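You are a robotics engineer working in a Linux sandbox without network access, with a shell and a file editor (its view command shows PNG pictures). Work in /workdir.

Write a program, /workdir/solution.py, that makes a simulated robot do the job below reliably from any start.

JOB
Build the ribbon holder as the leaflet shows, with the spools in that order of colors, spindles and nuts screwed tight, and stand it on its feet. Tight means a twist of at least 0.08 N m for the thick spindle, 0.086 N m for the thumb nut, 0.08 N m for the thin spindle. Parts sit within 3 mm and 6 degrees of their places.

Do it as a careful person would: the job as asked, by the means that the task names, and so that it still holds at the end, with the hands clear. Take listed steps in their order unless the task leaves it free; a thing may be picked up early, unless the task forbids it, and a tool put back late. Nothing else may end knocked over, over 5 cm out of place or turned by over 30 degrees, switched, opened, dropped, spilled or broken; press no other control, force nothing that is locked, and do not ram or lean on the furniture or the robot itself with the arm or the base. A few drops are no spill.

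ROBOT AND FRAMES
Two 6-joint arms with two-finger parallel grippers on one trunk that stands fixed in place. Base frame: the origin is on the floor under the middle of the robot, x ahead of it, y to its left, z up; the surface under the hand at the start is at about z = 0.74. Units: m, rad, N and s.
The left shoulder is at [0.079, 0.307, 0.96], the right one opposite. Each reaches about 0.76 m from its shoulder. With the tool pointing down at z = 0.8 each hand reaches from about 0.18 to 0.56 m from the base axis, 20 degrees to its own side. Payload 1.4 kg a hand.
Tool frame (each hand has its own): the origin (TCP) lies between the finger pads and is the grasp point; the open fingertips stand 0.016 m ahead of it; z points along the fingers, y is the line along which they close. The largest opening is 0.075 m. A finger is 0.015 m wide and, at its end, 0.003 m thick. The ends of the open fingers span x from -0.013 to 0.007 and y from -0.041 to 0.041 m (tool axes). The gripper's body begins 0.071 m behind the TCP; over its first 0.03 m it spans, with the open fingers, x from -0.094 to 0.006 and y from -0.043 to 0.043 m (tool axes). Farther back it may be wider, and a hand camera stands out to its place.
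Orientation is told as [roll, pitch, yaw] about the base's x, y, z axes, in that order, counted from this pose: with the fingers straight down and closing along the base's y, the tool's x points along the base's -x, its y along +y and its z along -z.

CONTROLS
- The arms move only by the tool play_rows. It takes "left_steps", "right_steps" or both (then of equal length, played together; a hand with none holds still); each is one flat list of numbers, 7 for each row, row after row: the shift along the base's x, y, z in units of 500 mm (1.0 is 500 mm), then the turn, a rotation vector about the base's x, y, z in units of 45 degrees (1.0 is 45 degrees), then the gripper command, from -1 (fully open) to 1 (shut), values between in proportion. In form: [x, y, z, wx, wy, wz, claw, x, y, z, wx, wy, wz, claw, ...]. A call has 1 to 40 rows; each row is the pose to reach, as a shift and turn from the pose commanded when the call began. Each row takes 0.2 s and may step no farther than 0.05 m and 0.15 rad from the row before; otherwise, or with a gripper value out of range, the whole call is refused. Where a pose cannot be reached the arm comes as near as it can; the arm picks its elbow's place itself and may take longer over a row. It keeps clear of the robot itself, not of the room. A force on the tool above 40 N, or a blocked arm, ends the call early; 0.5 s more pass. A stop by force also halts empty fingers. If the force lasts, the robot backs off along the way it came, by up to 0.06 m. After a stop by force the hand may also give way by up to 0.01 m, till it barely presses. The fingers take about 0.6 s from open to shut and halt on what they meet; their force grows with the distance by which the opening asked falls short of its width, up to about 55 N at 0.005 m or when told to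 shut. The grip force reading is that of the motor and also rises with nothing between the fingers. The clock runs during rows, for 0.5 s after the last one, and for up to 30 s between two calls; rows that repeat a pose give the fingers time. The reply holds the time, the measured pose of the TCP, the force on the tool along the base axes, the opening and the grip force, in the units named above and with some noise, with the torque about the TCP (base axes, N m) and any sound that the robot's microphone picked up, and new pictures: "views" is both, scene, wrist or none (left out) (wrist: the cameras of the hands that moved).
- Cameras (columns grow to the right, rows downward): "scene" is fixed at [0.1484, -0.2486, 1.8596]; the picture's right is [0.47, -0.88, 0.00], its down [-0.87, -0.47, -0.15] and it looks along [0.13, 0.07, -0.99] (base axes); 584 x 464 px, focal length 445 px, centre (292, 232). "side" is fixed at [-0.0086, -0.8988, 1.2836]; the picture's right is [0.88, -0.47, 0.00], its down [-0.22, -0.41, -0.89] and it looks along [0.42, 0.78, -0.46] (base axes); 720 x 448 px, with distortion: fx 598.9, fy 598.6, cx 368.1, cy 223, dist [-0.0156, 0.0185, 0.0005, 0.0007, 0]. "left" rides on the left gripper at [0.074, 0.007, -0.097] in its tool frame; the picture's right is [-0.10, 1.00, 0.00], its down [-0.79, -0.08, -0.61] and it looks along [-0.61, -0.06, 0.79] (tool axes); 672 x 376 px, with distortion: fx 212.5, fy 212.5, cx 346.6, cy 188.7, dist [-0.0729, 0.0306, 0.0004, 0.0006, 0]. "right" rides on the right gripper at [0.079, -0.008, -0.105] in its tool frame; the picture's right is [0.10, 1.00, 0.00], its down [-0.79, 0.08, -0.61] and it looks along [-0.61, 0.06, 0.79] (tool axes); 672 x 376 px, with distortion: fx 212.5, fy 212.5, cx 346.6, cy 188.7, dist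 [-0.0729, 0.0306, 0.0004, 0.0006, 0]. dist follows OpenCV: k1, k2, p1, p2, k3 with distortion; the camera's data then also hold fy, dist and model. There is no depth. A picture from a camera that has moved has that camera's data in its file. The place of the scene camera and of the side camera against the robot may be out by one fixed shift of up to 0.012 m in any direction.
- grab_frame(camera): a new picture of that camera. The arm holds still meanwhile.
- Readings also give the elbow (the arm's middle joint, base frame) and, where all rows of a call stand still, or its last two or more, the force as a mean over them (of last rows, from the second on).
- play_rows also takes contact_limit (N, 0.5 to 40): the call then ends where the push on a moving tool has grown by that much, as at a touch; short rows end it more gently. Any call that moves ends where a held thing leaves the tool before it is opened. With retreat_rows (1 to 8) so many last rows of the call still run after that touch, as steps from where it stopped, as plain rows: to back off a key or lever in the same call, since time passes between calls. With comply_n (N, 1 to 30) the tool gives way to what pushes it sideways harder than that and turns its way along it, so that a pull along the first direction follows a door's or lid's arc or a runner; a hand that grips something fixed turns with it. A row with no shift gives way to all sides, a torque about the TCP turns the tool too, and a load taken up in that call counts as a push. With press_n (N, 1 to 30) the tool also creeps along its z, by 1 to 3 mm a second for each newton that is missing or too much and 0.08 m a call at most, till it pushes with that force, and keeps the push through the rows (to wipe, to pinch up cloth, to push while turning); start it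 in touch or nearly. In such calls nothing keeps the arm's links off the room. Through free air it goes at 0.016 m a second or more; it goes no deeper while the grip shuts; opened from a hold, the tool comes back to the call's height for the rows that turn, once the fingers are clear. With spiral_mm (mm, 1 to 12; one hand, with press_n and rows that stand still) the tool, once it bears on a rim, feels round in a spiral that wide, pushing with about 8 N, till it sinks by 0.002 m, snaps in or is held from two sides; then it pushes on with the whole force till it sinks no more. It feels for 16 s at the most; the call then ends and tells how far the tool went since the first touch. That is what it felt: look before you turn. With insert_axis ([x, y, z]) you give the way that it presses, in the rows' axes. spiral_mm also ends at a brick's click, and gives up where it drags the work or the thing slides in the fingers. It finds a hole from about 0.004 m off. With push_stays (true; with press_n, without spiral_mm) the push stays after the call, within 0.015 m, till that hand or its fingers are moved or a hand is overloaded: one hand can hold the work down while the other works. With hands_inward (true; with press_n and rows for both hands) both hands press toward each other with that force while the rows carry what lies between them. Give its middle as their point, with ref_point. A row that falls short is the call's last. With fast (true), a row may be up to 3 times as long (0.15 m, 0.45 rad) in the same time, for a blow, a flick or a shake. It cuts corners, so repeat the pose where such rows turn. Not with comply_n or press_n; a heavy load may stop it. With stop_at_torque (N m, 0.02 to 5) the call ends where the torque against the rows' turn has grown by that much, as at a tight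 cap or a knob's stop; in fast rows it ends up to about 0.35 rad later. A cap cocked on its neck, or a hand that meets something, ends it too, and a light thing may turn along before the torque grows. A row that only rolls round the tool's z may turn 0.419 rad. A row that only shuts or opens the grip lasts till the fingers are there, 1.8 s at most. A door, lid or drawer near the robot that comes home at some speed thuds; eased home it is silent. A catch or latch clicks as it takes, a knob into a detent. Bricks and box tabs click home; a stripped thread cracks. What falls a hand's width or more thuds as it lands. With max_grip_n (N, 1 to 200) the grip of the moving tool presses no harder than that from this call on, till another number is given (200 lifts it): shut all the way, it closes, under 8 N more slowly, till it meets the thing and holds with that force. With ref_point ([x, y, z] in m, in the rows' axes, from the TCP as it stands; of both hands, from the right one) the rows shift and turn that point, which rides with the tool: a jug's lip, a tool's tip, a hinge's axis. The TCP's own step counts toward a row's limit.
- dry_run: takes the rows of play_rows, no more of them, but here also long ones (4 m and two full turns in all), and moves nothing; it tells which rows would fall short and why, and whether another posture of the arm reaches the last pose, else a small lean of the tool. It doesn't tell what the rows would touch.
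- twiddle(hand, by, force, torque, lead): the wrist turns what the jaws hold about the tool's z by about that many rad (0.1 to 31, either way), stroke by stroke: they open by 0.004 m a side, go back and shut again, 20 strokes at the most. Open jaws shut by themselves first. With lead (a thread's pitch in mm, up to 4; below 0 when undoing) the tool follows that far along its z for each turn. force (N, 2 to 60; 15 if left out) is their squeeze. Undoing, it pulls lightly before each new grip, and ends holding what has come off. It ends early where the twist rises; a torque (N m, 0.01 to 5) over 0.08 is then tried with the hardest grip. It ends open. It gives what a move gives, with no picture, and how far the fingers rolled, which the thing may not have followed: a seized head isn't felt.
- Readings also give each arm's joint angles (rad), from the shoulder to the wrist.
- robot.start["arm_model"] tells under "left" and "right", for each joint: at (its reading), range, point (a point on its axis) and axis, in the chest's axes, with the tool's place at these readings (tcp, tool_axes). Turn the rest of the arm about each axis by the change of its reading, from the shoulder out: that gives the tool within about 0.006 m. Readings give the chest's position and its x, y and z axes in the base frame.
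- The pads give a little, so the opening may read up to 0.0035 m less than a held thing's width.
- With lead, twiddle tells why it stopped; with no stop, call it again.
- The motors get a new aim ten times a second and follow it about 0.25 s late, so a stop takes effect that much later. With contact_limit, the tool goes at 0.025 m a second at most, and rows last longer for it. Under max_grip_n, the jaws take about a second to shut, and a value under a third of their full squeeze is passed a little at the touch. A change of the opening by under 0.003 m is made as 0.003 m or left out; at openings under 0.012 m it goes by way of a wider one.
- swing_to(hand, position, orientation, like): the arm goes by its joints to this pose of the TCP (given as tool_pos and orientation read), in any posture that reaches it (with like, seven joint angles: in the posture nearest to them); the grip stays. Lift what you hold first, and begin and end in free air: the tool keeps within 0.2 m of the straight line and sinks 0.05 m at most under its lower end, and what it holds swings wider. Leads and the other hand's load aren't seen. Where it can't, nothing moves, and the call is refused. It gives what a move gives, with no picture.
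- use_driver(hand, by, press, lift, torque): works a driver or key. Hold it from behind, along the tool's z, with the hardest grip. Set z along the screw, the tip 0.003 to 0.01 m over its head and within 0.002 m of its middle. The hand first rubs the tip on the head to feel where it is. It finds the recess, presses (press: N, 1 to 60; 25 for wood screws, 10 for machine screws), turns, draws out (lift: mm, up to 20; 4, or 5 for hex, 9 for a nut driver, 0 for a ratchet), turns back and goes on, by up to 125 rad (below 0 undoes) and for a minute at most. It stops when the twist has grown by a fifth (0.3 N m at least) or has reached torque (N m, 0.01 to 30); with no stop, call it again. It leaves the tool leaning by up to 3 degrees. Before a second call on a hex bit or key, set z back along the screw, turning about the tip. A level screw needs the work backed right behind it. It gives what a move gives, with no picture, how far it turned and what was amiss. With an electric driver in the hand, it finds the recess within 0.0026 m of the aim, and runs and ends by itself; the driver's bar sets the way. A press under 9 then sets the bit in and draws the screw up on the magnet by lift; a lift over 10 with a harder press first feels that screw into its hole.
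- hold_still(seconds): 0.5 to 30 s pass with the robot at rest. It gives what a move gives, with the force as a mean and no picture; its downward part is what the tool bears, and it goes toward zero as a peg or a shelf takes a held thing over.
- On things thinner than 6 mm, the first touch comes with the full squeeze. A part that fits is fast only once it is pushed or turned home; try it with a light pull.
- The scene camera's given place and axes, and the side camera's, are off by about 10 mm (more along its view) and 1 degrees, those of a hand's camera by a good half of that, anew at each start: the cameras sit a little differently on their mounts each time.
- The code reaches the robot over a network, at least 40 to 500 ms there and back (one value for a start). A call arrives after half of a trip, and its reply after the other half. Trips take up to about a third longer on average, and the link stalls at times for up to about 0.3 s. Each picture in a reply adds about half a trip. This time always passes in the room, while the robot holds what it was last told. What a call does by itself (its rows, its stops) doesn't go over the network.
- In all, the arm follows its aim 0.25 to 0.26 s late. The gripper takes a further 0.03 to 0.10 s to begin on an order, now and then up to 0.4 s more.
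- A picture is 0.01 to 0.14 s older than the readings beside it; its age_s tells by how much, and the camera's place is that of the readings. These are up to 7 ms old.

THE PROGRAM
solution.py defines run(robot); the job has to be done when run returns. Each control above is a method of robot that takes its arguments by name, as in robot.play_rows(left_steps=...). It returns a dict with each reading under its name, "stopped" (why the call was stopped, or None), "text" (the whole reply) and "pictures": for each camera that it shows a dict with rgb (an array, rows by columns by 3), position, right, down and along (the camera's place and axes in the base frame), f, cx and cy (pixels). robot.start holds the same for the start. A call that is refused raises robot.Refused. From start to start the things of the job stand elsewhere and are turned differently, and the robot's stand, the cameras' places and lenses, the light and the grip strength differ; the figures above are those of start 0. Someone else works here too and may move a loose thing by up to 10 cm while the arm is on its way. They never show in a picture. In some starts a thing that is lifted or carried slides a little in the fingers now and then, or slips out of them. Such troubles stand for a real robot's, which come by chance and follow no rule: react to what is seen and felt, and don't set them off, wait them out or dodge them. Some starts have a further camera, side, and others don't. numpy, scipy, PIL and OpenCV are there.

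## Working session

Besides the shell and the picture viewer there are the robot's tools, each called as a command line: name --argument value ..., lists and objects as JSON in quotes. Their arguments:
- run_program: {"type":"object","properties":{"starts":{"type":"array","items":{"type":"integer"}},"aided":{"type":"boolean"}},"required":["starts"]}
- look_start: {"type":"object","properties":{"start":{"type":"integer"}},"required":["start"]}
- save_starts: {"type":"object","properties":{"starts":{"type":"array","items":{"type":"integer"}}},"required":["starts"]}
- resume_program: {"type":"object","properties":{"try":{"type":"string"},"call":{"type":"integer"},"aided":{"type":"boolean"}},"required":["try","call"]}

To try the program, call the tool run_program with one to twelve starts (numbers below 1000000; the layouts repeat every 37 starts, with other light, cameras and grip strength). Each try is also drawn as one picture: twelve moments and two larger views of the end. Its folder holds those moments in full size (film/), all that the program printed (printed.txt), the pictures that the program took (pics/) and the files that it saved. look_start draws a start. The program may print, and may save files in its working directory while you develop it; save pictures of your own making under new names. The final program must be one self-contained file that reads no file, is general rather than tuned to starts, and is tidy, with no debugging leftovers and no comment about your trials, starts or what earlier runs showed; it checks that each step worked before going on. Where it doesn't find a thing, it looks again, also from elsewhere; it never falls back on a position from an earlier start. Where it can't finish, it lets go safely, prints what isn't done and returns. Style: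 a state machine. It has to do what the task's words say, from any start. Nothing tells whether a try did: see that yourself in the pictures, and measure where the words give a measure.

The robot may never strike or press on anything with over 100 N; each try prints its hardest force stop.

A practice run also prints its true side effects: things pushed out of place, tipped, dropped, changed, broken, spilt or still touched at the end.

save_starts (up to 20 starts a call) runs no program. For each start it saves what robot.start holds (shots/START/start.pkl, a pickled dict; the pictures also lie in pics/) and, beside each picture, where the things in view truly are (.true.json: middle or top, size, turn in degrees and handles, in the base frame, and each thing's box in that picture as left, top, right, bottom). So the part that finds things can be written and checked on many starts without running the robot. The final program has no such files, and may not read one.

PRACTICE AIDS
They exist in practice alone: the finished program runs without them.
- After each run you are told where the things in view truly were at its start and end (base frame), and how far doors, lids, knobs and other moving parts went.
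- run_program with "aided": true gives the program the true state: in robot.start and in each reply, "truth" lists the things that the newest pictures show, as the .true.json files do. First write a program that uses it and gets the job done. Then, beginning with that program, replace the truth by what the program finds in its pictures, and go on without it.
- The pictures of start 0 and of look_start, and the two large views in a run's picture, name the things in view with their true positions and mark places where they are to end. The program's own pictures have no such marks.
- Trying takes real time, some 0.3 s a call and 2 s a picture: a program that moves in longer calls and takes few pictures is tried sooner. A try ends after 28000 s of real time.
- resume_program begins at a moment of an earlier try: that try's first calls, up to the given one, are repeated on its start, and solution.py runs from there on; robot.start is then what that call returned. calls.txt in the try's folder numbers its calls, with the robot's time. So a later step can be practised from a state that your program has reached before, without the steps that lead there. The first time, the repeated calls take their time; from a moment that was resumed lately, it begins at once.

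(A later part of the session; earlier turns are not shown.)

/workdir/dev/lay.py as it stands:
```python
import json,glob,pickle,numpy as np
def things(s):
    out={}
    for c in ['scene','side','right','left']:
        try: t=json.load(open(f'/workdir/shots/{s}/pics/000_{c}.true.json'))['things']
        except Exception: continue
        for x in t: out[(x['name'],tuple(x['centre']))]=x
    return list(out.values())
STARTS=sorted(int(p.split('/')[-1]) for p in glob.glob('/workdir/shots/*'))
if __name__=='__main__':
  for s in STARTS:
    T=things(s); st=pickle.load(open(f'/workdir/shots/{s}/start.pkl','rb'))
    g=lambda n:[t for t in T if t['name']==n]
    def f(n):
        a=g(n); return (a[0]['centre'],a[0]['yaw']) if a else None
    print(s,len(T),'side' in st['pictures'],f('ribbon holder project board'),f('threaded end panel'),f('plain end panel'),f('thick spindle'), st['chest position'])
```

```bash
cd /workdir; cat src/p9_job.py; cat dev/dry.py dev/harness.py dev/y1.py dev/mk.sh
```

```text
# ---------------------------------------------------------------------------
# The job
# ---------------------------------------------------------------------------

STACKS = {"thin": ("pink", "orange", "teal", "blue", "purple"), "thick": ("red", "yellow", "green")}
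ORDER = ("thick", "thin", "rail", *STACKS["thin"], *STACKS["thick"], "plain panel", *NUTS)
# Where each part ends, in the frame of the threaded panel.
SEATS = {name: Pose((*HOLE[name], 0)) for name in HOLE}
SEATS.update({name: Pose((*HOLE[spindle], count * SPOOLS[name][1][4]))
              for spindle, names in STACKS.items() for count, name in enumerate(names, 1)})
SEATS["plain panel"] = Pose((0, 0, BODY + PANEL))
NUT_SPINDLE = dict(zip(NUTS, STACKS))
SEATS.update({name: Pose((*HOLE[NUT_SPINDLE[name]], BODY + PANEL + NUT_HEIGHT)) for name in NUTS})
# The length of thread that each screwed part has to go down.
THREADS = {"thick": 0.01, "thin": 0.01, **dict.fromkeys(NUTS, STUD - PANEL)}
# The tool's pose on a panel that it grips by its rounded edge.
SIDE_GRIP = Pose((0.036, -0.003, -PANEL / 2), [(0, 0, -1), (-1, 0, 0), (0, 1, 0)])
# The plain panel is the same either way up.
FLIPS = (Pose(), Pose((0, 0, -PANEL), about(0, math.pi)))


class Job:
    """The state machine. Each state does a step, checks it and names the next."""

    def __init__(self, robot):
        self.link = Link(robot)
        self.left, self.right = self.arms = [Arm(self.link, hand) for hand in ("left", "right")]
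        self.scene = Scene(self.arms)
        self.eyes = Eyes(self.scene)
        self.hands = Hands(self.scene, self.eyes)
        self.things = self.scene.things
        self.views = []
        self.to_do = list(ORDER)
        self.state = "survey"

    @property
    def holder(self):
        return self.things[HOLDER]

    @property
    def part(self):
        return self.things[self.to_do[0]]

    @property
    def seat(self):
        return self.holder.pose @ SEATS[self.part.name]

    def take_views(self, arm, postures):
        for joints in postures:
            self.views.append(self.scene.view_from(arm, joints))
            mark_spools(self.views[-1])
        self.scene.park(arm)

    def take_stock(self):
        """Calibrates the arms and lists the things that the pictures so far show."""
        poses, _ = calibrate(self.arms, self.views)
        panel = make_panel(HOLDER)
        panel.pose = find_flat_panel(panel, self.views)
        if panel.pose is None:
            raise Trouble("the threaded panel is not to be seen")
        for view in self.views:
            mark_panel(view, panel, self.scene.standing(self.things.get(panel.name)))
        poses, miss = calibrate(self.arms, self.views)
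        near = nearest_views(self.views, panel, panel.pose, 4)
        panel.pose, _ = pin_down(panel, near, panel.pose, 0.02, LYING)
        board = find_board(self.views)
        if board is None:
            raise Trouble("the board and its racks are not to be seen")
        self.scene.board = make_board(board)
        things = [panel, make_panel("plain panel", board @ RACKED)]
        things += [make_rod(name, board @ Pose((RACK_X, y, 0.012))) for name, y in RACK_Y.items()]
        things += [make_spool(name, SPOOLS[name][1], poses[name]) for name in SPOOLS if name in poses]
        self.things.clear()
        self.things.update({thing.name: thing for thing in things})
        for name, pose in zip(NUTS, find_nuts(self.views, self.scene)):
            self.things[name] = make_nut(name, pose)
        return np.array([pose.p for pose in poses.values()]), miss

    def survey(self):
        for arm in self.arms:
            self.scene.park(arm)
            arm.shake([arm.aimed_joints])
        for arm in self.arms:
            self.take_views(arm, LOOKOUTS * MIRROR[arm.hand])
        landmarks, _ = self.take_stock()
        for arm in self.arms:
            self.take_views(arm, varied_postures(self.scene, arm, landmarks, 9))
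        _, self.miss = self.take_stock()
        return "place_holder"

    def unfit_from_above(self, pose):
        """How badly a pose of the holder suits work on its spindles with the hand upright."""
        spindles = pose([(*HOLE[name], 0) for name in STACKS])
        radii = np.linalg.norm((spindles - ROOT["right"])[:, :2], axis=1)
        racked = [thing.pose.p[:2] for thing in self.scene.standing() if thing.name in RACK_Y]
        if radii.max() > 0.448 or (racked and cdist(spindles[:, :2], racked).min() < 0.07):
            return math.inf
        return 6 * max(0.0, radii.max() - 0.38, 0.28 - radii.min())

    def unfit_from_side(self, pose):
        """How badly a pose of the holder suits work with the hand level."""
        tool = pose @ SEATS["plain panel"] @ SIDE_GRIP
        if joint_room(inverse("right", tool)) < 0:
            return math.inf
        room = min(joint_room(self.right.solve(tool.backed(back))) for back in (0, 0.04))
        return 3 * max(0.0, 0.15 - room) if room > 0.04 else math.inf

    def place_holder(self):
        if not self.to_do:
            self.hands.arrange(self.unfit_from_side)
            return "stand_up"
        if self.part.name == "plain panel":
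            self.hands.arrange(self.unfit_from_side, np.radians(np.arange(-130, 31, 8)))
            return "take_panel"
        self.hands.arrange(self.unfit_from_above)
        return "take_part"

    def take_part(self):
        name = self.part.name
        self.hands.fetch(self.part, ANY_LEAN[:3] if name in SPOOLS else (0.0,))
        return "start_thread" if name in THREADS else "slip_on" if name in SPOOLS else "push_in"

    def start_thread(self):
        """Sets a spindle or nut on its thread, turns it once and tries it with a light pull."""
        arm, thread = self.right, THREADS[self.part.name]
        home = self.hands.line_up(
            SEATS[self.part.name], lambda seat: orbit(arm, seat, arm.held, -ROLL, ROLL, 1.0)[0],
            thread + 0.01, 0.035 if self.part.name in NUTS else 0.0)
        up = self.holder.pose.axis
        pressing = home.shifted((thread - 0.006) * up)
        arm.shake(arm.line(pressing, 0.003) + [arm.solve(pose) for pose in ring(pressing, 0.0015)],
                  fading=5, free=False)
        self.hands.stroke(self.seat.shifted(thread * up), 0.016)
        return "try_thread"

    def try_thread(self):
        """Pulls lightly at the part: if its thread has taken, the holder comes along."""
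        arm, start = self.right, self.right.pose
        self.hands.hoist(0.007)
        risen = arm.pose.p[2] - start.p[2]
        if self.eyes.lift_of_holder(self.holder, SEATS[self.part.name], arm.look()) < risen / 2:
            raise Trouble(f"the thread of the {self.part.name} didn't take")
        arm.slide(start.shifted(-0.002 * UP), 0.01, fading=3, free=False, views="wrist")
        self.eyes.locate(self.holder, arm.look())
        return "tighten"

    def tighten(self):
        """Screws the part down until the twist stops a fresh stroke at once.

        Pressed on the board as it is, the holder only turns along at a far
        greater twist than is asked for, so that too shows the part tight.
        """
        arm, part, seat = self.right, self.part, self.seat
        arm.load, arm.held, part.pose = None, in_fingers(part.tips), seat
        stopped = False
        for _ in range(32):
            home, yaw = stopped, self.holder.pose.yaw
            self.hands.regrip(part, seat)
            stopped = self.hands.stroke(seat, PRESS, stop_at_torque=0.15 if home else 0.09)
            self.hands.ease(seat, views="wrist")
            seen = self.eyes.locate(self.holder, arm.look())
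            if span(self.seat.p - seat.p) > 0.003:
                part.pose = seat = self.seat
            turned_along = not seen or wrap(yaw - self.holder.pose.yaw) > 0.35
            if turned_along or (home and stopped and arm.joints[5] < 0.6 - ROLL):
                arm.set_opening(part.width + 2 * FINGER_ROOM)
                self.hands.withdraw(arm)
                return "check_part"
        raise Trouble(f"the {part.name} doesn't get tight")

    def stance_over(self, seat, rise):
        arm = self.right
        stance = best_stance(
            self.scene, arm, seat, [arm.held], min(WIDEST, arm.load.width + 0.012),
            lambda pose: [pose.shifted(part * rise * UP) for part in (0, 0.5, 1)], [arm.load])
        if stance is None:
            raise Trouble(f"the hand has no room to put the {arm.load.name} in")
        return stance.pose

    def push_in(self):
        """Puts the rail's dowel into its hole."""
        arm, dowel = self.right, ROD_FOOT["rail"][1]
        home = self.hands.line_up(SEATS["rail"], lambda seat: self.stance_over(seat, 0.045), dowel + 0.01)
        up = self.holder.pose.axis
        self.hands.feel_in(home.shifted(dowel * up), dowel + 0.004)
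        arm.slide(home.shifted(-0.02 * up), fading=3, free=False)
        arm.slide(arm.pose, fading=3, free=False)
        arm.let_go(0.006)
        self.hands.withdraw(arm, 0.05, up)
        return "check_part"

    def slip_on(self):
        """Slips a spool over its spindle, down to its place or as far as the hand can follow."""
        arm, spool = self.right, self.part
        x, y, level = SEATS[spool.name].p
        lowest = max(level + 0.001, BODY + STUD - 0.074 - spool.tips)
        rise = BODY + STUD + spool.height + 0.008 - lowest
        goal = self.hands.line_up(Pose((x, y, lowest)), lambda seat: self.stance_over(seat, rise), rise, 0.04)
        up = self.holder.pose.axis
        self.hands.feel_in(goal.shifted((BODY + spool.height - lowest) * up), 0.012)
        arm.slide(goal, 0.007, fading=4, free=False)
        if (arm.pose.p - goal.p) @ up > 0.008:
            raise Trouble(f"the {spool.name} spool stuck on its spindle")
        arm.let_go(0.006)
        spool.pose = self.seat
        self.hands.withdraw(arm, BODY + STUD - lowest - spool.tips + 0.01, up)
        return "check_part"

    def take_panel(self):
        """Takes the plain panel out of its rack, by its rounded edge."""
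        arm, panel = self.right, self.part
        self.eyes.find(panel)
        self.scene.make_way(arm)
        grasp = max((panel.pose @ flip @ SIDE_GRIP for flip in FLIPS), key=lambda pose: joint_room(
            np.array([arm.solve(pose), arm.solve(pose.backed(0.04))])))
        arm.set_opening(PANEL + 2 * FINGER_ROOM)
        self.scene.travel(arm, grasp.backed(0.04))
        self.hands.take(arm, panel, grasp, SIDE_GRIP.inverse(), 0.04)
        self.hands.withdraw(arm, 0.035)
        return "lay_on"

    def lay_on(self):
        """Lowers the plain panel over the studs, guided by the left hand's camera."""
        arm, stance = self.right, self.eyes.viewpoint(self.left, self.holder, 0.07)
        if not stance or not self.eyes.locate(self.holder, self.eyes.look_from(self.left, stance.pose)):
            raise Trouble("the holder is not to be seen from the left")
        up = self.holder.pose.axis
        touch = self.seat.shifted(STUD * up)
        hover = touch.shifted(0.007 * up)
        self.scene.travel(arm, hover.shifted(0.012 * up) @ arm.held.inverse())
        arm.shake([arm.aimed_joints])
        holes = [(*HOLE[name], 0) for name in STACKS]
        for _ in range(6):
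            misses = self.eyes.watch(arm, self.left.look())(holes) - hover(holes)
            log('misses', mm(misses).tolist())
            if max(map(span, misses)) < 0.001 and misses[0, 2] < 0.004:
                break
            arm.slide(hover @ arm.held.inverse())
        self.hands.feel_in(touch @ arm.held.inverse(), 0.01)
        home = self.seat @ arm.held.inverse()
        arm.slide(home.shifted(-0.015 * up), 0.004, fading=5, free=False)
        log('down', pstr(self.eyes.watch(arm, self.left.look())), pstr(self.seat))
        arm.slide(arm.pose, fading=3, free=False)
        arm.let_go(0.005)
        self.hands.withdraw(arm, 0.04)
        return "check_part"

    def stand_up(self):
        """Takes the holder by its upper panel and stands it on the panels' straight edges."""
        arm, holder = self.right, self.holder
        grip = SEATS["plain panel"] @ SIDE_GRIP
        self.scene.make_way(arm)
        holder.width = PANEL
        arm.set_opening(PANEL + 2 * FINGER_ROOM)
        if not self.eyes.locate(holder, self.scene.view_from(arm, (holder.pose @ grip).backed(0.04))):
            raise Trouble("the holder is not to be seen from the side")
        self.hands.take(arm, holder, holder.pose @ grip, grip.inverse(), 0.04)
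        pose = plan_standing(self.scene, arm)
        self.hands.hoist(0.015)
        arm.lose_aim()
        self.scene.travel(arm, pose.shifted(0.025 * UP))
        arm.slide(pose.shifted(-0.012 * UP), 0.004, fading=5, free=False)
        arm.let_go(FINGER_ROOM)
        holder.pose = pose @ arm.held
        self.hands.withdraw(arm)
        return "inspect"

    def inspect(self):
        for arm in self.arms:
            self.scene.park(arm)
        return "done"

    def check_part(self):
        """Sees that the part sits at its place, and counts it to the holder."""
        part, seat = self.part, SEATS[self.part.name]
        view = self.eyes.find(self.holder)
        gap = self.eyes.height_over(part, self.holder.pose @ seat, view, 0.015)
        log('GAP', part.name, gap)
        mount(self.holder, self.things.pop(self.to_do.pop(0)), seat)
        return "place_holder"


def mount(holder, part, seat):
    """Adds a part to the holder's shape, and notes by what the holder can now be carried."""
    x, y, top = seat.p
    if part.name in HOLE:
        holder.solids += rod_solids(part.name, (x, y))
    elif part.name == "plain panel":
        holder.solids.append(Plate(panel_outline(), BODY, top))
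    else:
        holder.plain_solids.append(Cylinder(part.width / 2 - 0.001, top - part.height, top - 0.002, (x, y)))
    if part.name in STACKS:
        holder.handles[part.name] = BODY, 0.006
    elif part.name == "plain panel":
        holder.handles = dict.fromkeys(STACKS, (top, 0.006))
    elif part.name in NUTS:
        holder.handles[NUT_SPINDLE[part.name]] = top + part.tips - 0.003, part.width
# kinematic dry run of the whole job on the true layouts
import os,sys; os.environ['OPENBLAS_NUM_THREADS']='1'
import glob,pickle,time,traceback
for f in sorted(glob.glob('/workdir/src/p*.py')): exec(compile(open(f).read(),f,'exec'))
import lay
np.set_printoptions(suppress=True, linewidth=200, precision=3)
class Fake:
    class Refused(Exception): pass
    def __init__(s):
        s.cmd={h:forward(h,RESTING+(0.5*np.sign(ROOT[h][1]),0,0,0,0,0)) for h in ROOT};s.w={h:0.075 for h in ROOT};s.t=0;s.n=0;s.want=0;s.pics=0;s.strokes=0;s.worst=9
        s.start=s.reply();s.start['pictures']={}
        for h in ROOT:
            a=np.array([-0.61,0,0.79]);a/=np.linalg.norm(a);r=np.array([0,1.,0]);c=s.cmd[h]@Pose((0.083,-0.005,-0.1),np.column_stack([r,np.cross(a,r),a]))
            s.start['pictures'][h]=dict(position=c.p,right=c.R[:,0],down=c.R[:,1],along=c.R[:,2])
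    def reply(s,stopped=None):
        r=dict(stopped=stopped,text='',time_s=s.t)
        for h,p in s.cmd.items(): r.update({h+'_tool_pos':p.p,h+'_orientation':Rotation.from_matrix(p.R@TOOL_DOWN.T).as_euler('xyz'),h+'_gripper_width':s.w[h],h+'_wrist_force':np.zeros(3),h+'_moment':np.zeros(3)})
        return r
    def dry_run(s,**k):
        h=list(k)[0].split('_')[0];r=np.reshape(k[h+'_steps'],(-1,7))[-1];b=s.cmd[h];q=Pose(b.p+r[:3]*0.5,turn(r[3:6]*np.pi/4)@b.R);hub=q(-HUB_TO_TCP);cam=q((0.083,0,-0.1));s.n+=1
        return dict(text='last pose' if hub[0]<np.interp(hub[2],(0.97,1.0),(0.228,0.205)) or (cam[0]<0.14 and cam[2]>0.9) else '')
    def play_rows(s,fast=False,**k):
        stopped=None
        for h in ROOT:
            if h+'_steps' in k:
                rows=np.reshape(k[h+'_steps'],(-1,7));b=p=s.cmd[h]
                if len(rows)>40: raise RuntimeError('too many rows %d'%len(rows))
                if 'stop_at_torque' in k:
                    s.strokes+=1
                    if s.strokes>2: rows=rows[:3];stopped='the twist grew'
                for r in rows:
                    q=Pose(b.p+r[:3]*0.5,turn(r[3:6]*np.pi/4)@b.R);m=3 if fast else 1
                    d=np.linalg.norm(q.p-p.p),np.linalg.norm(turn_vector(q.R@p.R.T))
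                    if d[0]>0.05*m or d[1]>0.15*m: raise RuntimeError('row too long %s'%(d,))
                    s.worst=min(s.worst,joint_room(inverse(h,q)));p=q
                s.cmd[h]=p;s.w[h]=s.want if r[6]>0.99 else (1-r[6])/2*0.075;s.t+=0.2*len(rows)+0.8
        s.n+=1;s.pics+='views' in k
        return s.reply(stopped)
_g=Arm.grip
def grip(s,t,f): s.link.robot.want=t.width;_g(s,t,f)
Arm.grip=grip;Arm.look=lambda s:None
Eyes.locate=lambda s,t,v:True;Eyes.gauge=lambda *a:None;Eyes.height_over=lambda *a:0.0;Eyes.lift_of_holder=lambda *a:0.01;Eyes.watch=lambda s,a,v:a.pose@a.held;log=mm=lambda *a:np.zeros(1);pstr=str
exec(open('/workdir/dev/dry_more.py').read())
EV=[]
def note(cls,name,fn):
    old=getattr(cls,name)
    def new(s,*a,**k): o=old(s,*a,**k);EV.append(fn(s,*a));return o
    setattr(cls,name,new)
note(Hands,'put_aside',lambda s,a,*k:a.hand[0].upper())
note(Hands,'drag',lambda s,g:'drag(%.2f,%.2f)'%tuple(g.p[:2]));note(Hands,'lead',lambda s,g:'lead(%.2f,%.2f,%d)'%(*g.p[:2],np.degrees(g.yaw)))
def one(st):
    T=lay.things(st);g=lambda n:[t for t in T if t['name']==n];b=(g('ribbon holder project board') or [dict(centre=np.array(g('threaded end panel')[0]['centre'])+0.015*heading(np.radians(g('threaded end panel')[0]['yaw']+90)),yaw=g('threaded end panel')[0]['yaw'])])[0];rob=Fake();job=Job(rob);rng=np.random.default_rng(st)
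    for a in job.arms: a.errors=np.zeros((3,6));a.errors[0]=rng.normal(0,0.02,6)
    B=Pose((*b['centre'][:2],BOARD),about(2,np.radians(b['yaw']+90)));job.scene.board=make_board(B)
    th=[make_panel(HOLDER,B@Pose((-0.015,0,PANEL))),make_panel('plain panel',B@RACKED)]+[make_rod(n,B@Pose((RACK_X,y,0.012))) for n,y in RACK_Y.items()]
    def pose(t,h):
        c=np.array(t['centre']);loc=B.inverse()(c);k=np.argmin(BOARD_HALF-abs(loc[:2]));out=np.eye(3)[k]*np.sign(loc[k])
        R=turn(np.cross(UP,B.R@out)*np.radians(min(t.get('tilt',0),45)));return Pose(c+R[:,2]*h/2,R)
    for kind,size in(('broad ribbon spool',BROAD),('narrow ribbon spool',NARROW)):
        names=[n for n in SPOOLS if SPOOLS[n][1] is size];rng.shuffle(names)
        th+=[make_spool(n,size,pose(t,size[4])) for n,t in zip(names,g(kind))]
    th+=[make_nut(n,pose(t,0.016)) for n,t in zip(NUTS,g('thumb nut'))]
    job.things.update({t.name:t for t in th});job.to_do=[n for n in ORDER if n in job.things];job.state='place_holder';EV.clear();t0=time.process_time();err=''
    try:
        while job.state not in('done',STOP):
            if job.state=='take_part': rob.strokes=0
            job.state=getattr(job,job.state)()
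    except Exception as e:
        err='FAIL %s %s %r'%(job.state,job.to_do[:1],e)
        if V: traceback.print_exc()
    print(st,'t %d calls %d pics %d cpu %d room %.2f'%(rob.t,rob.n,rob.pics,time.process_time()-t0,rob.worst),''.join(e if len(e)==1 else ' '+e+' ' for e in EV),err,flush=True)
    return job
STOP=os.environ.get('STOP','');V=len(sys.argv)==2
if __name__=='__main__':
    for st in [int(a) for a in sys.argv[1:]] or lay.STARTS: one(st)

# ---- dev harness ----
import pickle as _pk, time as _time, os as _os, sys as _sys, traceback as _tb, glob as _glob
np.set_printoptions(suppress=True, linewidth=220, precision=4)
class Recorder:
    def __init__(s, robot):
        s._r = robot; s.start = robot.start; s.Refused = robot.Refused; s.n = 0
        s._f = open('log.pkl', 'wb'); s._dump('start', {}, robot.start); s.last_truth = robot.start.get('truth')
    def _dump(s, name, k, r):
        _pk.dump((name, k, r), s._f); s._f.flush()
    def __getattr__(s, name):
        if name.startswith('_'): raise AttributeError(name)
        def f(**k):
            s.n += 1
            try: r = getattr(s._r, name)(**k)
            except s.Refused as e:
                s._dump(name, k, {'refused': str(e)}); raise
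            s._dump(name, k, r); s.last_truth = r.get('truth') or s.last_truth
            e = extra(r) if name != 'dry_run' else None
            if e and _J: log('   [%d] SAYS' % _J[0].callno(), e)
            return r
        return f
_LOGF = []; _J = []
def log(*a):
    if not _LOGF: _LOGF.append(open('notes.txt', 'w'))
    print(*a, file=_LOGF[0], flush=True)
def mm(v): return np.round(np.asarray(v) * 1000, 1)
def deg(v): return np.round(np.degrees(v), 1)
def extra(r):
    keys = ('time_s', 'left', 'right_', 'chest', 'right joints')
    return [l[:200] for l in r['text'].split('\n') if l and not l.startswith(keys) and not any(w in l for w in _DULL)]
_DULL = ('rows played', 'Picture', 'picture')
Job.callno = lambda s: getattr(s, '_base', 0) + s.link.robot.n
def _key(r): return '%07.1f_%.3f_%.3f' % (r['time_s'], r['right_tool_pos'][0], r['left_tool_pos'][1])
def _P(p): return None if p is None else (p.p, p.R)
def snapshot(job):
    return dict(n=job.callno(), state=job.state, to_do=list(job.to_do), reply={k: v for k, v in job.link.reply.items() if k != 'pictures'},
        board=_P(job.scene.board.pose), things={n: _P(t.pose) for n, t in job.things.items()},
        arms=[dict(errors=a.errors, mount=_P(a.mount), given=_P(a.given_mount), aim=_P(a.aim), known=a.aim_known, claw=a.claw, load=a.load and a.load.name, held=_P(a.held)) for a in job.arms])
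def checkpoint(job, tag=''):
    _os.makedirs('ck', exist_ok=True); d = snapshot(job)
    _pk.dump(d, open('ck/%04d_%s_%s.pkl' % (d['n'], job.state, _key(d['reply'])), 'wb'))
    log('=== call', d['n'], 'time', d['reply']['time_s'], 'cpu %.0f' % _time.process_time(), 'NEXT', job.state, job.to_do[:1])
def make_part(n):
    return make_spool(n, SPOOLS[n][1]) if n in SPOOLS else make_nut(n) if n in NUTS else make_rod(n) if n in HOLE else make_panel(n)
class _Stub:
    def __init__(s, r): s.start = dict(r, pictures={h: dict(right=(1,0,0), down=(0,1,0), along=(0,0,1), position=(0,0,0)) for h in ('left', 'right')})
def rebuild(d):
    Q = lambda x: None if x is None else Pose(*x)
    job = Job(_Stub(d['reply'])); job._base = d['n']; job.state = d['state']; job.to_do = list(d['to_do'])
    job.scene.board = make_board(Q(d['board']))
    for n, p in d['things'].items(): job.things[n] = make_part(n); job.things[n].pose = Q(p)
    for n in ORDER:
        if n not in job.to_do: mount(job.holder, make_part(n), SEATS[n])
    for a, e in zip(job.arms, d['arms']):
        a.errors, a.mount, a.given_mount, a.aim, a.aim_known, a.claw, a.held = e['errors'], Q(e['mount']), Q(e['given']), Q(e['aim']), e['known'], e['claw'], Q(e['held'])
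        a.load = job.things[e['load']] if e['load'] else None
    return job
def restore(robot):
    if robot.start.get('time_s') == 0: job = Job(robot)
    else:
        found = sorted(_glob.glob('/workdir/runs/*/ck/*_%s.pkl' % _key(robot.start)))
        path, n = (found[-1], None) if found else open('/workdir/dev/resume.txt').read().split()
        job = rebuild(_pk.load(open(path, 'rb'))); job.link.robot = robot; job.link.reply = robot.start
        if n:
            job._base = int(n)
            for a in job.arms: a.lose_aim(); a.claw = 1.0 if a.reading('grasp_force') > 8 else 1 - 2 * min(a.opening, WIDEST) / WIDEST
        log('RESUMED', path, job._base)
    _J[:] = [job]; return job
def truths(job, names=None):
    out = []
    for t in job.link.robot.last_truth or []:
        if not names or any(n in t['name'] for n in names): out.append('%s %s y%s t%s' % (t['name'][:9], np.round(np.array(t['centre']) * 1000).astype(int), t['yaw'], t.get('tilt')))
    return ' | '.join(out)
def pstr(p): return '%s yaw %.1f tilt %s' % (mm(p.p), deg(p.yaw), deg(turn_vector(turn_between(UP * np.sign(p.axis[2] + 1e-9), p.axis)))[:2])
def state(job, arm, tag, names=None):
    r = job.link.reply
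    log('  [%d]' % job.callno(), tag, 't', r['time_s'], pstr(arm.pose), 'roll', deg(arm.joints[5]), 'aim-p', mm(arm.aim.p - read_pose(r, arm.hand).p), 'open', mm(arm.opening), 'F', arm.reading('wrist_force'), 'Mz', arm.reading('moment')[2])
    if names:
        if 'truth' not in r: job.link.robot.grab_frame(camera=arm.hand)
        log('       ', truths(job, names))
def _after(cls, name, fn):
    old = getattr(cls, name)
    def new(s, *a, **k):
        out = old(s, *a, **k); fn(s, out, *a, **k); return out
    setattr(cls, name, new)
def _tn(n): return ['spool'] if n in SPOOLS else ['nut'] if n in NUTS else [n[:5]]
def _near(job, thing):
    T = [t for t in job.link.robot.last_truth or [] if _tn(thing.name)[0] in t['name']]
    if not T: return ''
    t = min(T, key=lambda t: span(np.array(t['centre']) - thing.pose.p)); return 'TRUE %s y%s t%s' % (np.round(np.array(t['centre']) * 1000).astype(int), t['yaw'], t.get('tilt'))
_MET = []
_fit0 = fit
def fit(*a, **k):
    out = _fit0(*a, **k); _MET.append('%.2f/%d' % out[1:]); return out
def _met():
    s = ' '.join(_MET[-3:]); _MET.clear(); return s
_after(Eyes, 'locate', lambda s, o, t, v: log('  [%d] locate' % _J[0].callno(), v.arm.hand[0], t.name, o, pstr(t.pose), '' if t.name in SPOOLS else _met(), _near(_J[0], t)))
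_after(Eyes, 'gauge', lambda s, o, a, v: log('  [%d] gauge' % _J[0].callno(), a.load.name, mm(a.held.p), 'axis', a.held.axis, _met()))
_after(Eyes, 'watch', lambda s, o, a, v: log('  [%d] watch' % _J[0].callno(), pstr(o), 'held', mm(a.held.p), _met(), truths(_J[0], ['panel'])))
_after(Eyes, 'height_over', lambda s, o, t, *a: log('  [%d] height' % _J[0].callno(), t.name, None if o is None else mm(o), _met()))
_after(Eyes, 'lift_of_holder', lambda s, o, *r: log('  [%d] lift' % _J[0].callno(), mm(o), _met()))
_after(Arm, 'grip', lambda s, o, t, f: state(_J[0], s, 'grip ' + s.hand[0] + ' ' + t.name))
_after(Arm, 'let_go', lambda s, o, r: state(_J[0], s, 'let go'))
_after(Arm, 'settle', lambda s, o, g, *a: log('  [%d] settled' % _J[0].callno(), mm(s.pose.p - g.p), deg(turn_vector(s.pose.R @ g.R.T))))
_after(Hands, 'stroke', lambda s, o, *a, **k: state(_J[0], s.right, 'stroke %s' % o))
_after(Hands, 'ease', lambda s, o, *a, **k: k and log('       ', truths(_J[0], ['thread', _J[0].to_do[0][:4].strip()])))
_after(Hands, 'feel_in', lambda s, o, t, d: log('  [%d] felt in' % _J[0].callno(), mm(s.right.pose.p - t.p)))
_after(Hands, 'drag', lambda s, o, g: log('  [%d] dragged to' % _J[0].callno(), pstr(g), 'guess', pstr(s.holder.pose)))
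_after(Hands, 'lead', lambda s, o, g: log('  [%d] led to' % _J[0].callno(), pstr(g), 'guess', pstr(s.holder.pose)))
def drive(job, until=lambda job: False):
    while job.state != 'done' and not until(job):
        if hasattr(job, 'step'): job.step()
        else: job.state = getattr(job, job.state)()
        if job.scene.board: checkpoint(job)
def run(robot):
    try: experiment(Recorder(robot))
    except Exception as e:
        log(_tb.format_exc()); print('EXC', repr(e)[:200])
def experiment(robot):
    job=restore(robot)
    drive(job,lambda j:j.to_do[0]=='plain panel')
#!/bin/bash
# usage: mk.sh experiment.py
cd /workdir; cat src/p*.py dev/harness.py dev/$1 > solution.py; python3 -m py_compile solution.py && echo built
```

```bash
cd /workdir; cat src/p3_shapes.py src/p7_survey.py src/p5_calibration.py
```

```text
# ---------------------------------------------------------------------------
# Shapes of the parts and of the hand
# ---------------------------------------------------------------------------


def circle(radius, height, centre=(0, 0), count=32, brighter=0):
    """Edge samples round a level circle: point, tangent, and whether it is signed.

    `brighter` is 1 where the outside is whiter, -1 the inside, 0 if unknown.
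    """
    angles = np.arange(count) * 2 * math.pi / count
    out = np.column_stack([np.cos(angles), np.sin(angles), np.zeros(count)])
    return np.column_stack([radius * out + (*centre, height),
                            np.cross(UP, out) * (brighter or 1), np.full(count, abs(brighter))])


def segment(start, end, spacing=0.004):
    start, end = np.asarray(start, float), np.asarray(end, float)
    count = max(1, round(np.linalg.norm(end - start) / spacing))
    points = start + (np.arange(count)[:, None] + 0.5) / count * (end - start)
    return np.column_stack([points, np.tile(unit(end - start), (count, 1)), np.zeros(count)])


class Solid:
    """The convex hull of some points, for tests of distance and of sight."""

    def __init__(self, corners):
        self.corners = np.array(corners, float)
        self.hull = ConvexHull(self.corners)
        planes = np.unique(self.hull.equations.round(6), axis=0)
        self.normals, self.offsets = planes[:, :3], planes[:, 3]
        self.middle = self.corners.mean(0)
        self.reach = np.linalg.norm(self.corners - self.middle, axis=1).max()

    @functools.lru_cache(maxsize=64)
    def skin(self, spacing):
        """Points spread over the surface, the corners among them."""
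        shares = np.linspace(0, 1, 2 + int(4 * self.reach / spacing))
        mixes = np.array([(a, b, 1 - a - b) for a in shares for b in shares if a + b < 1.001])
        points = (mixes @ self.corners[self.hull.simplices]).reshape(-1, 3)
        kept = np.unique((points / spacing).round(), axis=0, return_index=True)[1]
        return np.vstack([self.corners, points[kept]])

    def distance(self, points):
        return (points @ self.normals.T + self.offsets).max(-1)

    def hides(self, eye, points, grown):
        """Which lines of sight from the eye pass through the solid."""
        at_eye = self.normals @ eye + self.offsets - grown
        at_point = points @ self.normals.T + self.offsets - grown
        crossing = at_eye / (at_eye - at_point + 1e-12)
        enters = np.where(at_eye > 0, np.where(at_point > 0, 2, crossing), 0).max(-1)
        leaves = np.where((at_eye <= 0) & (at_point > 0), crossing, 1).min(-1)
        return enters < leaves

    def edges(self, eye):
        return np.zeros((0, 7))


def box(low, high):
    return Solid(list(itertools.product(*zip(low, high))))


class Cylinder(Solid):
    """Stands along z; `rims` are the heights at which an end's edge shows."""

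    def __init__(self, radius, low, high, centre=(0, 0), rims=()):
        super().__init__(np.vstack([circle(radius, z, centre, 20)[:, :3] for z in (low, high)]))
        self.radius, self.low, self.high = radius, low, high
        self.centre, self.rims = np.array(centre, float), rims

    def edges(self, eye):
        away = eye[:2] - self.centre
        half = math.acos(min(1.0, self.radius / (span(away) + 1e-9)))
        lines = [circle(self.radius, z, self.centre, 8 + int(1500 * self.radius)) for z in self.rims]
        for side in (-1, 1) if half else ():
            x, y = self.centre + self.radius * heading(bearing(away) + side * half)[:2]
            lines.append(segment((x, y, self.low + 0.002), (x, y, self.high - 0.002)))
        return np.vstack(lines + [super().edges(eye)])


class Plate(Solid):
    """A flat piece with a convex outline, which runs counterclockwise."""

    def __init__(self, outline, low, high):
        super().__init__([(x, y, z) for x, y in outline for z in (low, high)])
        self.outline, self.low, self.high = np.array(outline), low, high

    def edges(self, eye):
        """The outline as the eye sees it."""
        lines = []
        near, far = (self.high, self.low) if eye[2] > self.low else (self.low, self.high)
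        for start, end in zip(self.outline, np.roll(self.outline, -1, axis=0)):
            along, to_eye = end - start, eye[:2] - start
            side_shows = along[0] * to_eye[1] < along[1] * to_eye[0]
            for z in (near, far) if side_shows else (near,):
                lines.append(segment((*start, z), (*end, z), 0.005))
        return np.vstack(lines)


class Thing:
    """Something in the room: solids and face markings in its own frame.

    A part also has the `width` at which it is gripped, and a round one the
    level `tips` down to which the fingers reach along its side.
    """

    def __init__(self, name, solids, marks=(), pose=None):
        self.name, self.solids, self.pose = name, list(solids), pose
        self.marks = np.vstack([np.zeros((0, 7)), *marks])
        self.plain_solids = []

    @property
    def all_solids(self):
        return self.solids + self.plain_solids

    def edges(self, eye):
        """Edge samples that the thing itself doesn't hide from an eye in its frame."""
        edges = np.vstack([self.marks] + [solid.edges(eye) for solid in self.solids])
        for solid in self.solids:
            edges = edges[~solid.hides(eye, edges[:, :3], -0.0005)]
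        for solid in self.plain_solids:
            edges = edges[~solid.hides(eye, edges[:, :3], 0.0015)]
        return edges


TABLE, BOARD = 0.74, 0.749
PANEL, BODY, STUD = 0.012, 0.104, 0.024
HOLE = {"thick": (0.008, -0.04), "thin": (0.008, 0.04), "rail": (-0.03, 0.0)}
ROD_RADIUS = {"thick": 0.011, "thin": 0.007, "rail": 0.007}
ROD_FOOT = {"thick": (0.005, 0.01), "thin": (0.003, 0.01), "rail": (0.004, 0.0105)}
NUT_RADIUS, NUT_HEIGHT = 0.014, 0.016
# Radii of the bore, the inner and outer edge of the coloured ring and the rim; height.
BROAD, NARROW = (0.012, 0.0164, 0.0248, 0.028, 0.033), (0.008, 0.0124, 0.0218, 0.025, 0.02)
# Each ribbon's colour as a share of the spool's white, and its spool's size.
SPOOLS = {
    "pink": ((1.01, 0.73, 0.89), NARROW), "orange": ((0.94, 0.56, 0.29), NARROW),
    "teal": ((0.28, 0.66, 0.71), NARROW), "blue": ((0.29, 0.43, 0.76), NARROW),
    "purple": ((0.49, 0.36, 0.68), NARROW), "red": ((0.75, 0.29, 0.29), BROAD),
    "yellow": ((1.0, 0.9, 0.37), BROAD), "green": ((0.34, 0.58, 0.39), BROAD),
}
NUTS = ("nut 1", "nut 2")
LOOSE = (*SPOOLS, *NUTS)


def make_spool(name, size, pose=None):
    """The frame's origin is the middle of the upper face."""
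    _, inner, outer, rim, height = size
    spool = Thing(name, [Solid(Cylinder(rim, -height, 0).corners)],
                  [circle(inner, 0, brighter=-1), circle(outer, 0, brighter=1)], pose)
    spool.size, spool.height = size, height
    spool.width, spool.tips = 2 * rim, max(-0.018, 0.006 - height)
    return spool


def make_nut(name, pose=None):
    """The frame's origin is the middle of the upper face."""
    head = Cylinder(NUT_RADIUS - 0.0002, -0.008, 0, rims=(0,))
    nut = Thing(name, [head, Solid(Cylinder(0.008, -NUT_HEIGHT, -0.008).corners)],
                [circle(0.003, 0, count=12, brighter=1)], pose)
    nut.height, nut.width, nut.tips = NUT_HEIGHT, 2 * NUT_RADIUS, -0.0105
    return nut


def panel_outline():
    """The straight edge, the foot, is at x = -0.045."""
    half = [(-0.045, -0.088)] + [
        (0.02 + 0.025 * math.sin(a), -0.0535 - 0.025 * math.cos(a))
        for a in np.linspace(0.15, math.pi / 2, 6)]
    return half + [(x, -y) for x, y in reversed(half)]


def make_panel(name, pose=None):
    """The frame's origin is the middle of the face with the holes in view."""
    radii = {"thick": 0.0035, "thin": 0.0035, "rail": 0.0042}
    if name == "threaded panel":
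        radii.update(thick=0.008, thin=0.006)
    marks = [circle(radius, z, HOLE[hole], 12) for hole, radius in radii.items() for z in (0, -PANEL)]
    panel = Thing(name, [Plate(panel_outline(), -PANEL, 0)], marks, pose)
    panel.width, panel.handles = PANEL, {}
    return panel


def rod_solids(name, centre=(0, 0)):
    """A spindle or the rail, standing on the lower end of its body; the edges are chamfered."""
    shoulder = BODY - 0.0015
    radius, tip = (0.0037, BODY + 0.0095) if name == "rail" else (0.003, BODY + STUD - 0.0007)
    return [Cylinder(ROD_RADIUS[name], 0, shoulder, centre, rims=(0.0005, shoulder)),
            Cylinder(radius, BODY, tip, centre, rims=(tip,))]


def make_rod(name, pose=None):
    radius, length = ROD_FOOT[name]
    rod = Thing(name, rod_solids(name), pose=pose)
    rod.plain_solids.append(Cylinder(radius, -length, -0.002))
    rod.width, rod.tips = 2 * ROD_RADIUS[name], BODY - 0.02
    return rod


# A finger's corners, with y counted outward from its inner face.
FINGER = np.array([(0.007, 0, 0.016), (0.007, 0.003, 0.016), (-0.013, 0, 0.016),
                   (-0.013, 0.003, 0.016), (0.006, 0, -0.071), (0.006, 0.018, -0.06),
                   (-0.09, 0, -0.06), (-0.09, 0.018, -0.06), (-0.09, 0, -0.071)])
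FINGERS = {side: Solid(FINGER * (1, side, 1)) for side in (-1, 1)}
PALM = box((-0.094, -0.045, -0.101), (0.006, 0.045, -0.069))

# ---------------------------------------------------------------------------
# Finding things
# ---------------------------------------------------------------------------

# Postures of the right arm, high over the table, from which to look first.
LOOKOUTS = np.array([
    (-0.75, 0.1, 1.8, 1.4, 0.1, -0.7), (-0.35, 0.45, 1.35, 1.45, 0.0, -1.2),
    (-0.1, -0.25, 2.0, 1.4, 0.0, 0.0), (0.15, 0.55, 1.2, 1.45, 0.15, 1.4),
    (0.45, 0.0, 1.85, 1.4, -0.15, 0.2), (0.6, 0.5, 1.15, 1.45, 0.0, -0.9),
    (0.95, 0.3, 1.5, 1.4, 0.0, 0.2)])
MIRROR = {"right": np.ones(6), "left": np.array([-1, 1, 1, 1, -1, -1])}
# How far a pose may be off, in three shifts and three turns.
LYING = (0.01, 0.01, 0.001, 0.005, 0.005, 0.1)
LYING_NEAR = (0.01, 0.01, 0.002, 0.01, 0.01, 0.1)
STANDING = (0.01, 0.01, 0.001, 0.1, 0.1, 0.0)
IN_SLOT = (0.01, 0.01, 0.002, 0.01, 0.05, 0.05)
IN_HAND = (0.002, 0.001, 0.002, 0.015, 0.03, 0.02)
PANEL_MARKS = {"panel 1": (-0.035, -0.07, 0), "panel 2": (-0.035, 0.07, 0), "panel 3": (0.035, 0, 0)}
# The plain panel in its rack, in the board's frame.
RACKED = Pose((0.011, -0.3, 0.045), [(0, 0, 1), (0, -1, 0), (1, 0, 0)])


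def nearest_views(views, thing, pose, count):
    """The views that show most of a thing, from closest by."""
    def worth(view):
        return len(view.outline(thing, pose)[0]) / np.linalg.norm(view.camera.p - pose.p)
    return sorted(views, key=worth)[-count:]


def pin_down(thing, views, start, reach, spread, others=(), yaws=(0.0,)):
    """A thing's pose within some reach of a guess, and the share of its edges met."""
    starts = [start.turned(about(2, yaw)) for yaw in yaws]
    pose, _ = search(thing, views, starts, grid(max(0.0015, reach / 20), reach, reach), others)
    pose, met, count = fit(thing, views, pose, spread, others)
    return pose, met * min(1.0, count / 24)


def find_flat_panel(panel, views):
    warmth = warmth_map(views, [BOARD + PANEL]).clip(0, 0.6)
    best = (0.0, None)
    for guess, _ in itertools.islice(footprints(
            warmth, panel.solids, -PANEL / 2, np.radians(np.arange(0, 360, 6))), 3):
        guess = guess.shifted((BOARD + PANEL) * UP)
        near = nearest_views(views, panel, guess, 3)
        for half_turn in (0, math.pi):
            pose, met = pin_down(panel, near, guess.turned(about(2, half_turn)), 0.012, LYING)
            best = max(best, (met, pose), key=lambda pair: pair[0])
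    return best[1] if best[0] > 0.4 else None


def find_board(views):
    """The board's pose, from the wood that stands in its racks and from its edges."""
    warmth = warmth_map(views, BOARD + np.array([0.04, 0.06, 0.08])).clip(0, 0.4)
    stock = [solid for name, y in RACK_Y.items() for solid in rod_solids(name, (RACK_X, y))]
    stock.append(Solid(RACKED(make_panel("plain panel").solids[0].corners)))
    board = Thing("board", make_board(None).solids)
    best = (0.0, None)
    for guess, _ in itertools.islice(footprints(
            warmth, stock, 0.06, np.radians(np.arange(-15, 16, 3))), 3):
        starts = [guess.shifted(BOARD * UP).turned(about(2, yaw), guess((-0.06, -0.3, 0)))
                  for yaw in np.radians(np.arange(-4, 4.1, 1))]
        pose, _ = search(board, views, starts, grid(0.004, 0.016, 0.024))
        pose, met, _ = fit(board, views, pose, LYING, reaches=(5, 3, 2, 1.5))
        best = max(best, (met, pose), key=lambda pair: pair[0])
        if met > 0.4:
            break
    return best[1] if best[0] > 0.2 else None


def find_nuts(views, scene):
    """Poses of what looks like a thumb nut and is nothing else that is known."""
    known = [thing for thing in scene.standing() if thing.name not in NUTS]
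    warmth = warmth_map(views, [BOARD + 0.011], known).clip(0.5, 1.3)
    found = []
    for pose, contrast in footprints(warmth, [Cylinder(0.012, -1e-3, 1e-3)], 0, [0.0], 0.009):
        pose = pose.shifted((BOARD + NUT_HEIGHT) * UP)
        on_table = (np.abs(scene.board.pose.inverse()(pose.p)[:2]) < BOARD_HALF + (0.04, 0.1)).all()
        apart = all(solid.distance(thing.pose.inverse()(pose.p - 0.008 * UP)) > 0.008
                    for thing in known for solid in thing.solids)
        if contrast > 0.2 and on_table and apart:
            found.append(pose)
    return found


def mark_spools(view):
    view.marks.update({name: view.camera.inverse() @ pose
                       for name, pose in spot_spools(view).items()})


def mark_panel(view, panel, others):
    """Notes where a picture has the threaded panel, if it shows it well."""
    if np.linalg.norm(view.camera.p - panel.pose.p) > 0.45:
        return
    pose, _ = search(panel, [view], [panel.pose], grid(0.002, 0.02, 0.02), others)
    pose, met, count = fit(panel, [view], pose, (0.01,) * 3 + (0.03,) * 3, others)
    if met > 0.7 and count > 110:
        view.marks.update({name: view.camera.inverse() @ pose @ Pose(point)
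                           for name, point in PANEL_MARKS.items()})


def varied_postures(scene, arm, landmarks, count):
    """Postures, as unlike each other as may be, that show landmarks from near by."""
    random = np.random.default_rng(count)
    low, high = (-0.9, 0.1, 0.7, -0.5, -0.4, -1.8), (1.1, 1.2, 1.9, 0.25, 0.4, 1.8)
    choices = []
    for joints in random.uniform(low, high, (1500, 6)) * MIRROR[arm.hand]:
        joints[3] += math.pi - joints[1] - joints[2]
        tool = arm.true_pose(joints)
        if joint_room(joints) < 0.02 or not 0.82 < tool.p[2] < 0.96:
            continue
        x, y, z = (tool @ arm.mount).inverse()(landmarks).T
        shown = (np.abs(x) < 1.2 * z) & (-0.7 * z < y) & (y < 0.4 * np.abs(x) - 0.2 * z)
        worth = np.sqrt(np.sum(shown / np.maximum(np.sqrt(x * x + y * y + z * z), 0.22) ** 2))
        if shown.sum() >= 3 and scene.clearance(arm, joints) > 0.04:
            choices.append((joints, worth))
    chosen = []
    while choices and len(chosen) < count:
        chosen.append(max(choices, key=lambda choice: choice[1] * min(
            [2.0] + [np.linalg.norm((choice[0] - joints) * (1.5, 2, 2, 2, 2, 0.6))
                     for joints in chosen]))[0])
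    return sorted(chosen, key=lambda joints: joints[5])

# ---------------------------------------------------------------------------
# Calibration of the arms and their cameras
# ---------------------------------------------------------------------------

FINGERTIPS = np.array([(0.005, -0.0385, 0.015), (0.005, 0.0385, 0.015)])
# Expected size of an arm's unknowns: joint offsets, sag, play, camera shift and turn.
DOUBTS = np.array([[0.04] * 6, [0, 0.003, 0.003, 0.006, 0.006, 0], [0, 0, 0, 0.006, 0.006, 0],
                   [0.01] * 3 + [0.012] * 3])


def fingertip_rays(views):
    """Directions of the open fingertips, which stay sharp in the mean of many pictures."""
    view, zoom, half = views[0], 4, 30
    mean = np.mean([np.log(v.rgb.mean(2, dtype=np.float32) + 10) for v in views], 0)
    tips = []
    for column, row in view.project(view.tool(FINGERTIPS)).round().astype(int):
        window = cv2.resize(mean[row - half:row + half, column - half:column + half], None,
                            fx=zoom, fy=zoom, interpolation=cv2.INTER_CUBIC)
        dark = window < (np.percentile(window, 3) + np.median(window)) / 2
        _, labels, stats, _ = cv2.connectedComponentsWithStats(dark.astype(np.uint8))
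        finger = labels == 1 + stats[1:, cv2.CC_STAT_AREA].argmax()
        top = finger.any(1).argmax()
        middle = np.nonzero(finger[top:top + zoom])[1].mean()
        tips.append((np.array([middle, top - 0.5]) + 0.5) / zoom - 0.5 + (column - half, row - half))
    return view.rays(tips)


def gather_sightings(views):
    """Each landmark's likeliest pose, and the sightings that agree with it."""
    poses, sightings = {}, []
    for name in sorted({name for view in views for name in view.marks}):
        seen = [(view, view.camera @ view.marks[name]) for view in views if name in view.marks]
        places = np.array([pose.p for _, pose in seen])
        ranges = np.array([np.linalg.norm(view.marks[name].p) for view, _ in seen])
        agree = np.linalg.norm(places[:, None] - places, axis=2) < 0.02 + 0.08 * ranges
        members = np.nonzero(agree[(agree @ ranges ** -2).argmax()])[0]
        poses[name] = seen[members[ranges[members].argmin()]][1]
        sightings += [(seen[i][0], name) for i in members]
    return poses, sightings


def calibrate(arms, views):
    """Adjusts arms, cameras and landmarks until all sightings agree.

    The landmarks are the spools and points of the threaded panel. Returns
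    their poses and the median miss in pixels.
    """
    poses, sightings = gather_sightings(views)
    if not poses:
        raise Trouble("no spool is to be seen")
    names = list(poses)
    heights = np.array([BOARD + (SPOOLS[name][1][4] if name in SPOOLS else PANEL) for name in names])
    free = DOUBTS > 0
    size = int(free.sum())
    data = []
    for arm in arms:
        mine = [(view, name) for view, name in sightings if view.arm is arm]
        data.append((np.reshape([view.joints for view, _ in mine], (-1, 6)),
                     np.array([names.index(name) for _, name in mine], int),
                     np.reshape([view.marks[name].p for view, name in mine], (-1, 3)),
                     fingertip_rays([view for view in views if view.arm is arm])))

    def unpack(x, index):
        values = np.zeros(DOUBTS.shape)
        values[free] = x[index * size:(index + 1) * size] * DOUBTS[free]
        return values[:3], nudged(arms[index].given_mount, values[3], np.eye(3))

    def misses(x):
        places = x[2 * size:].reshape(-1, 3) / 100
        rows = []
        for index, (joints, which, seen, tips) in enumerate(data):
            errors, mount = unpack(x, index)
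            points, axes = chain(arms[index].hand, joints + joint_errors(errors, joints))
            local = mount.inverse()(np.einsum("nji,nj->ni", axes, places[which] - points[-1]))
            ranges = np.linalg.norm(local, axis=1) / np.linalg.norm(seen, axis=1)
            rows.append(np.column_stack([400 * (unit(local) - unit(seen)), 20 * (ranges - 1)]))
            rows.append(np.pad(800 * (unit(mount.inverse()(FINGERTIPS)) - tips), ((0, 0), (0, 1))))
        rows.append(np.pad((places[:, 2] - heights)[:, None] / 0.0005, ((0, 0), (0, 3))))
        return np.vstack(rows)

    x = np.concatenate([np.zeros(2 * size)] + [100 * poses[name].p for name in names])
    prior = np.diag((np.arange(len(x)) < 2 * size) + 1e-4)
    for scale in (30, 15, 8, 4, 2, 2, 2, 2):
        miss = misses(x)
        slopes = np.array([(misses(x + 1e-4 * e) - miss).ravel() for e in np.eye(len(x))]) / 1e-4
        trust = np.repeat(1 / (1 + (miss ** 2).sum(1) / scale ** 2), 4)
        x = x - np.linalg.solve((slopes * trust) @ slopes.T + prior,
                                (slopes * trust) @ miss.ravel() + (prior > 1) @ x)
    for index, arm in enumerate(arms):
        arm.errors, arm.mount = unpack(x, index)
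    for view in views:
        view.place()
    poses = gather_sightings(views)[0]
    for name, place in zip(names, x[2 * size:].reshape(-1, 3) / 100):
        poses[name].p = place
    return poses, float(np.median(np.linalg.norm(misses(x)[:, :3], axis=1))) / 2
```

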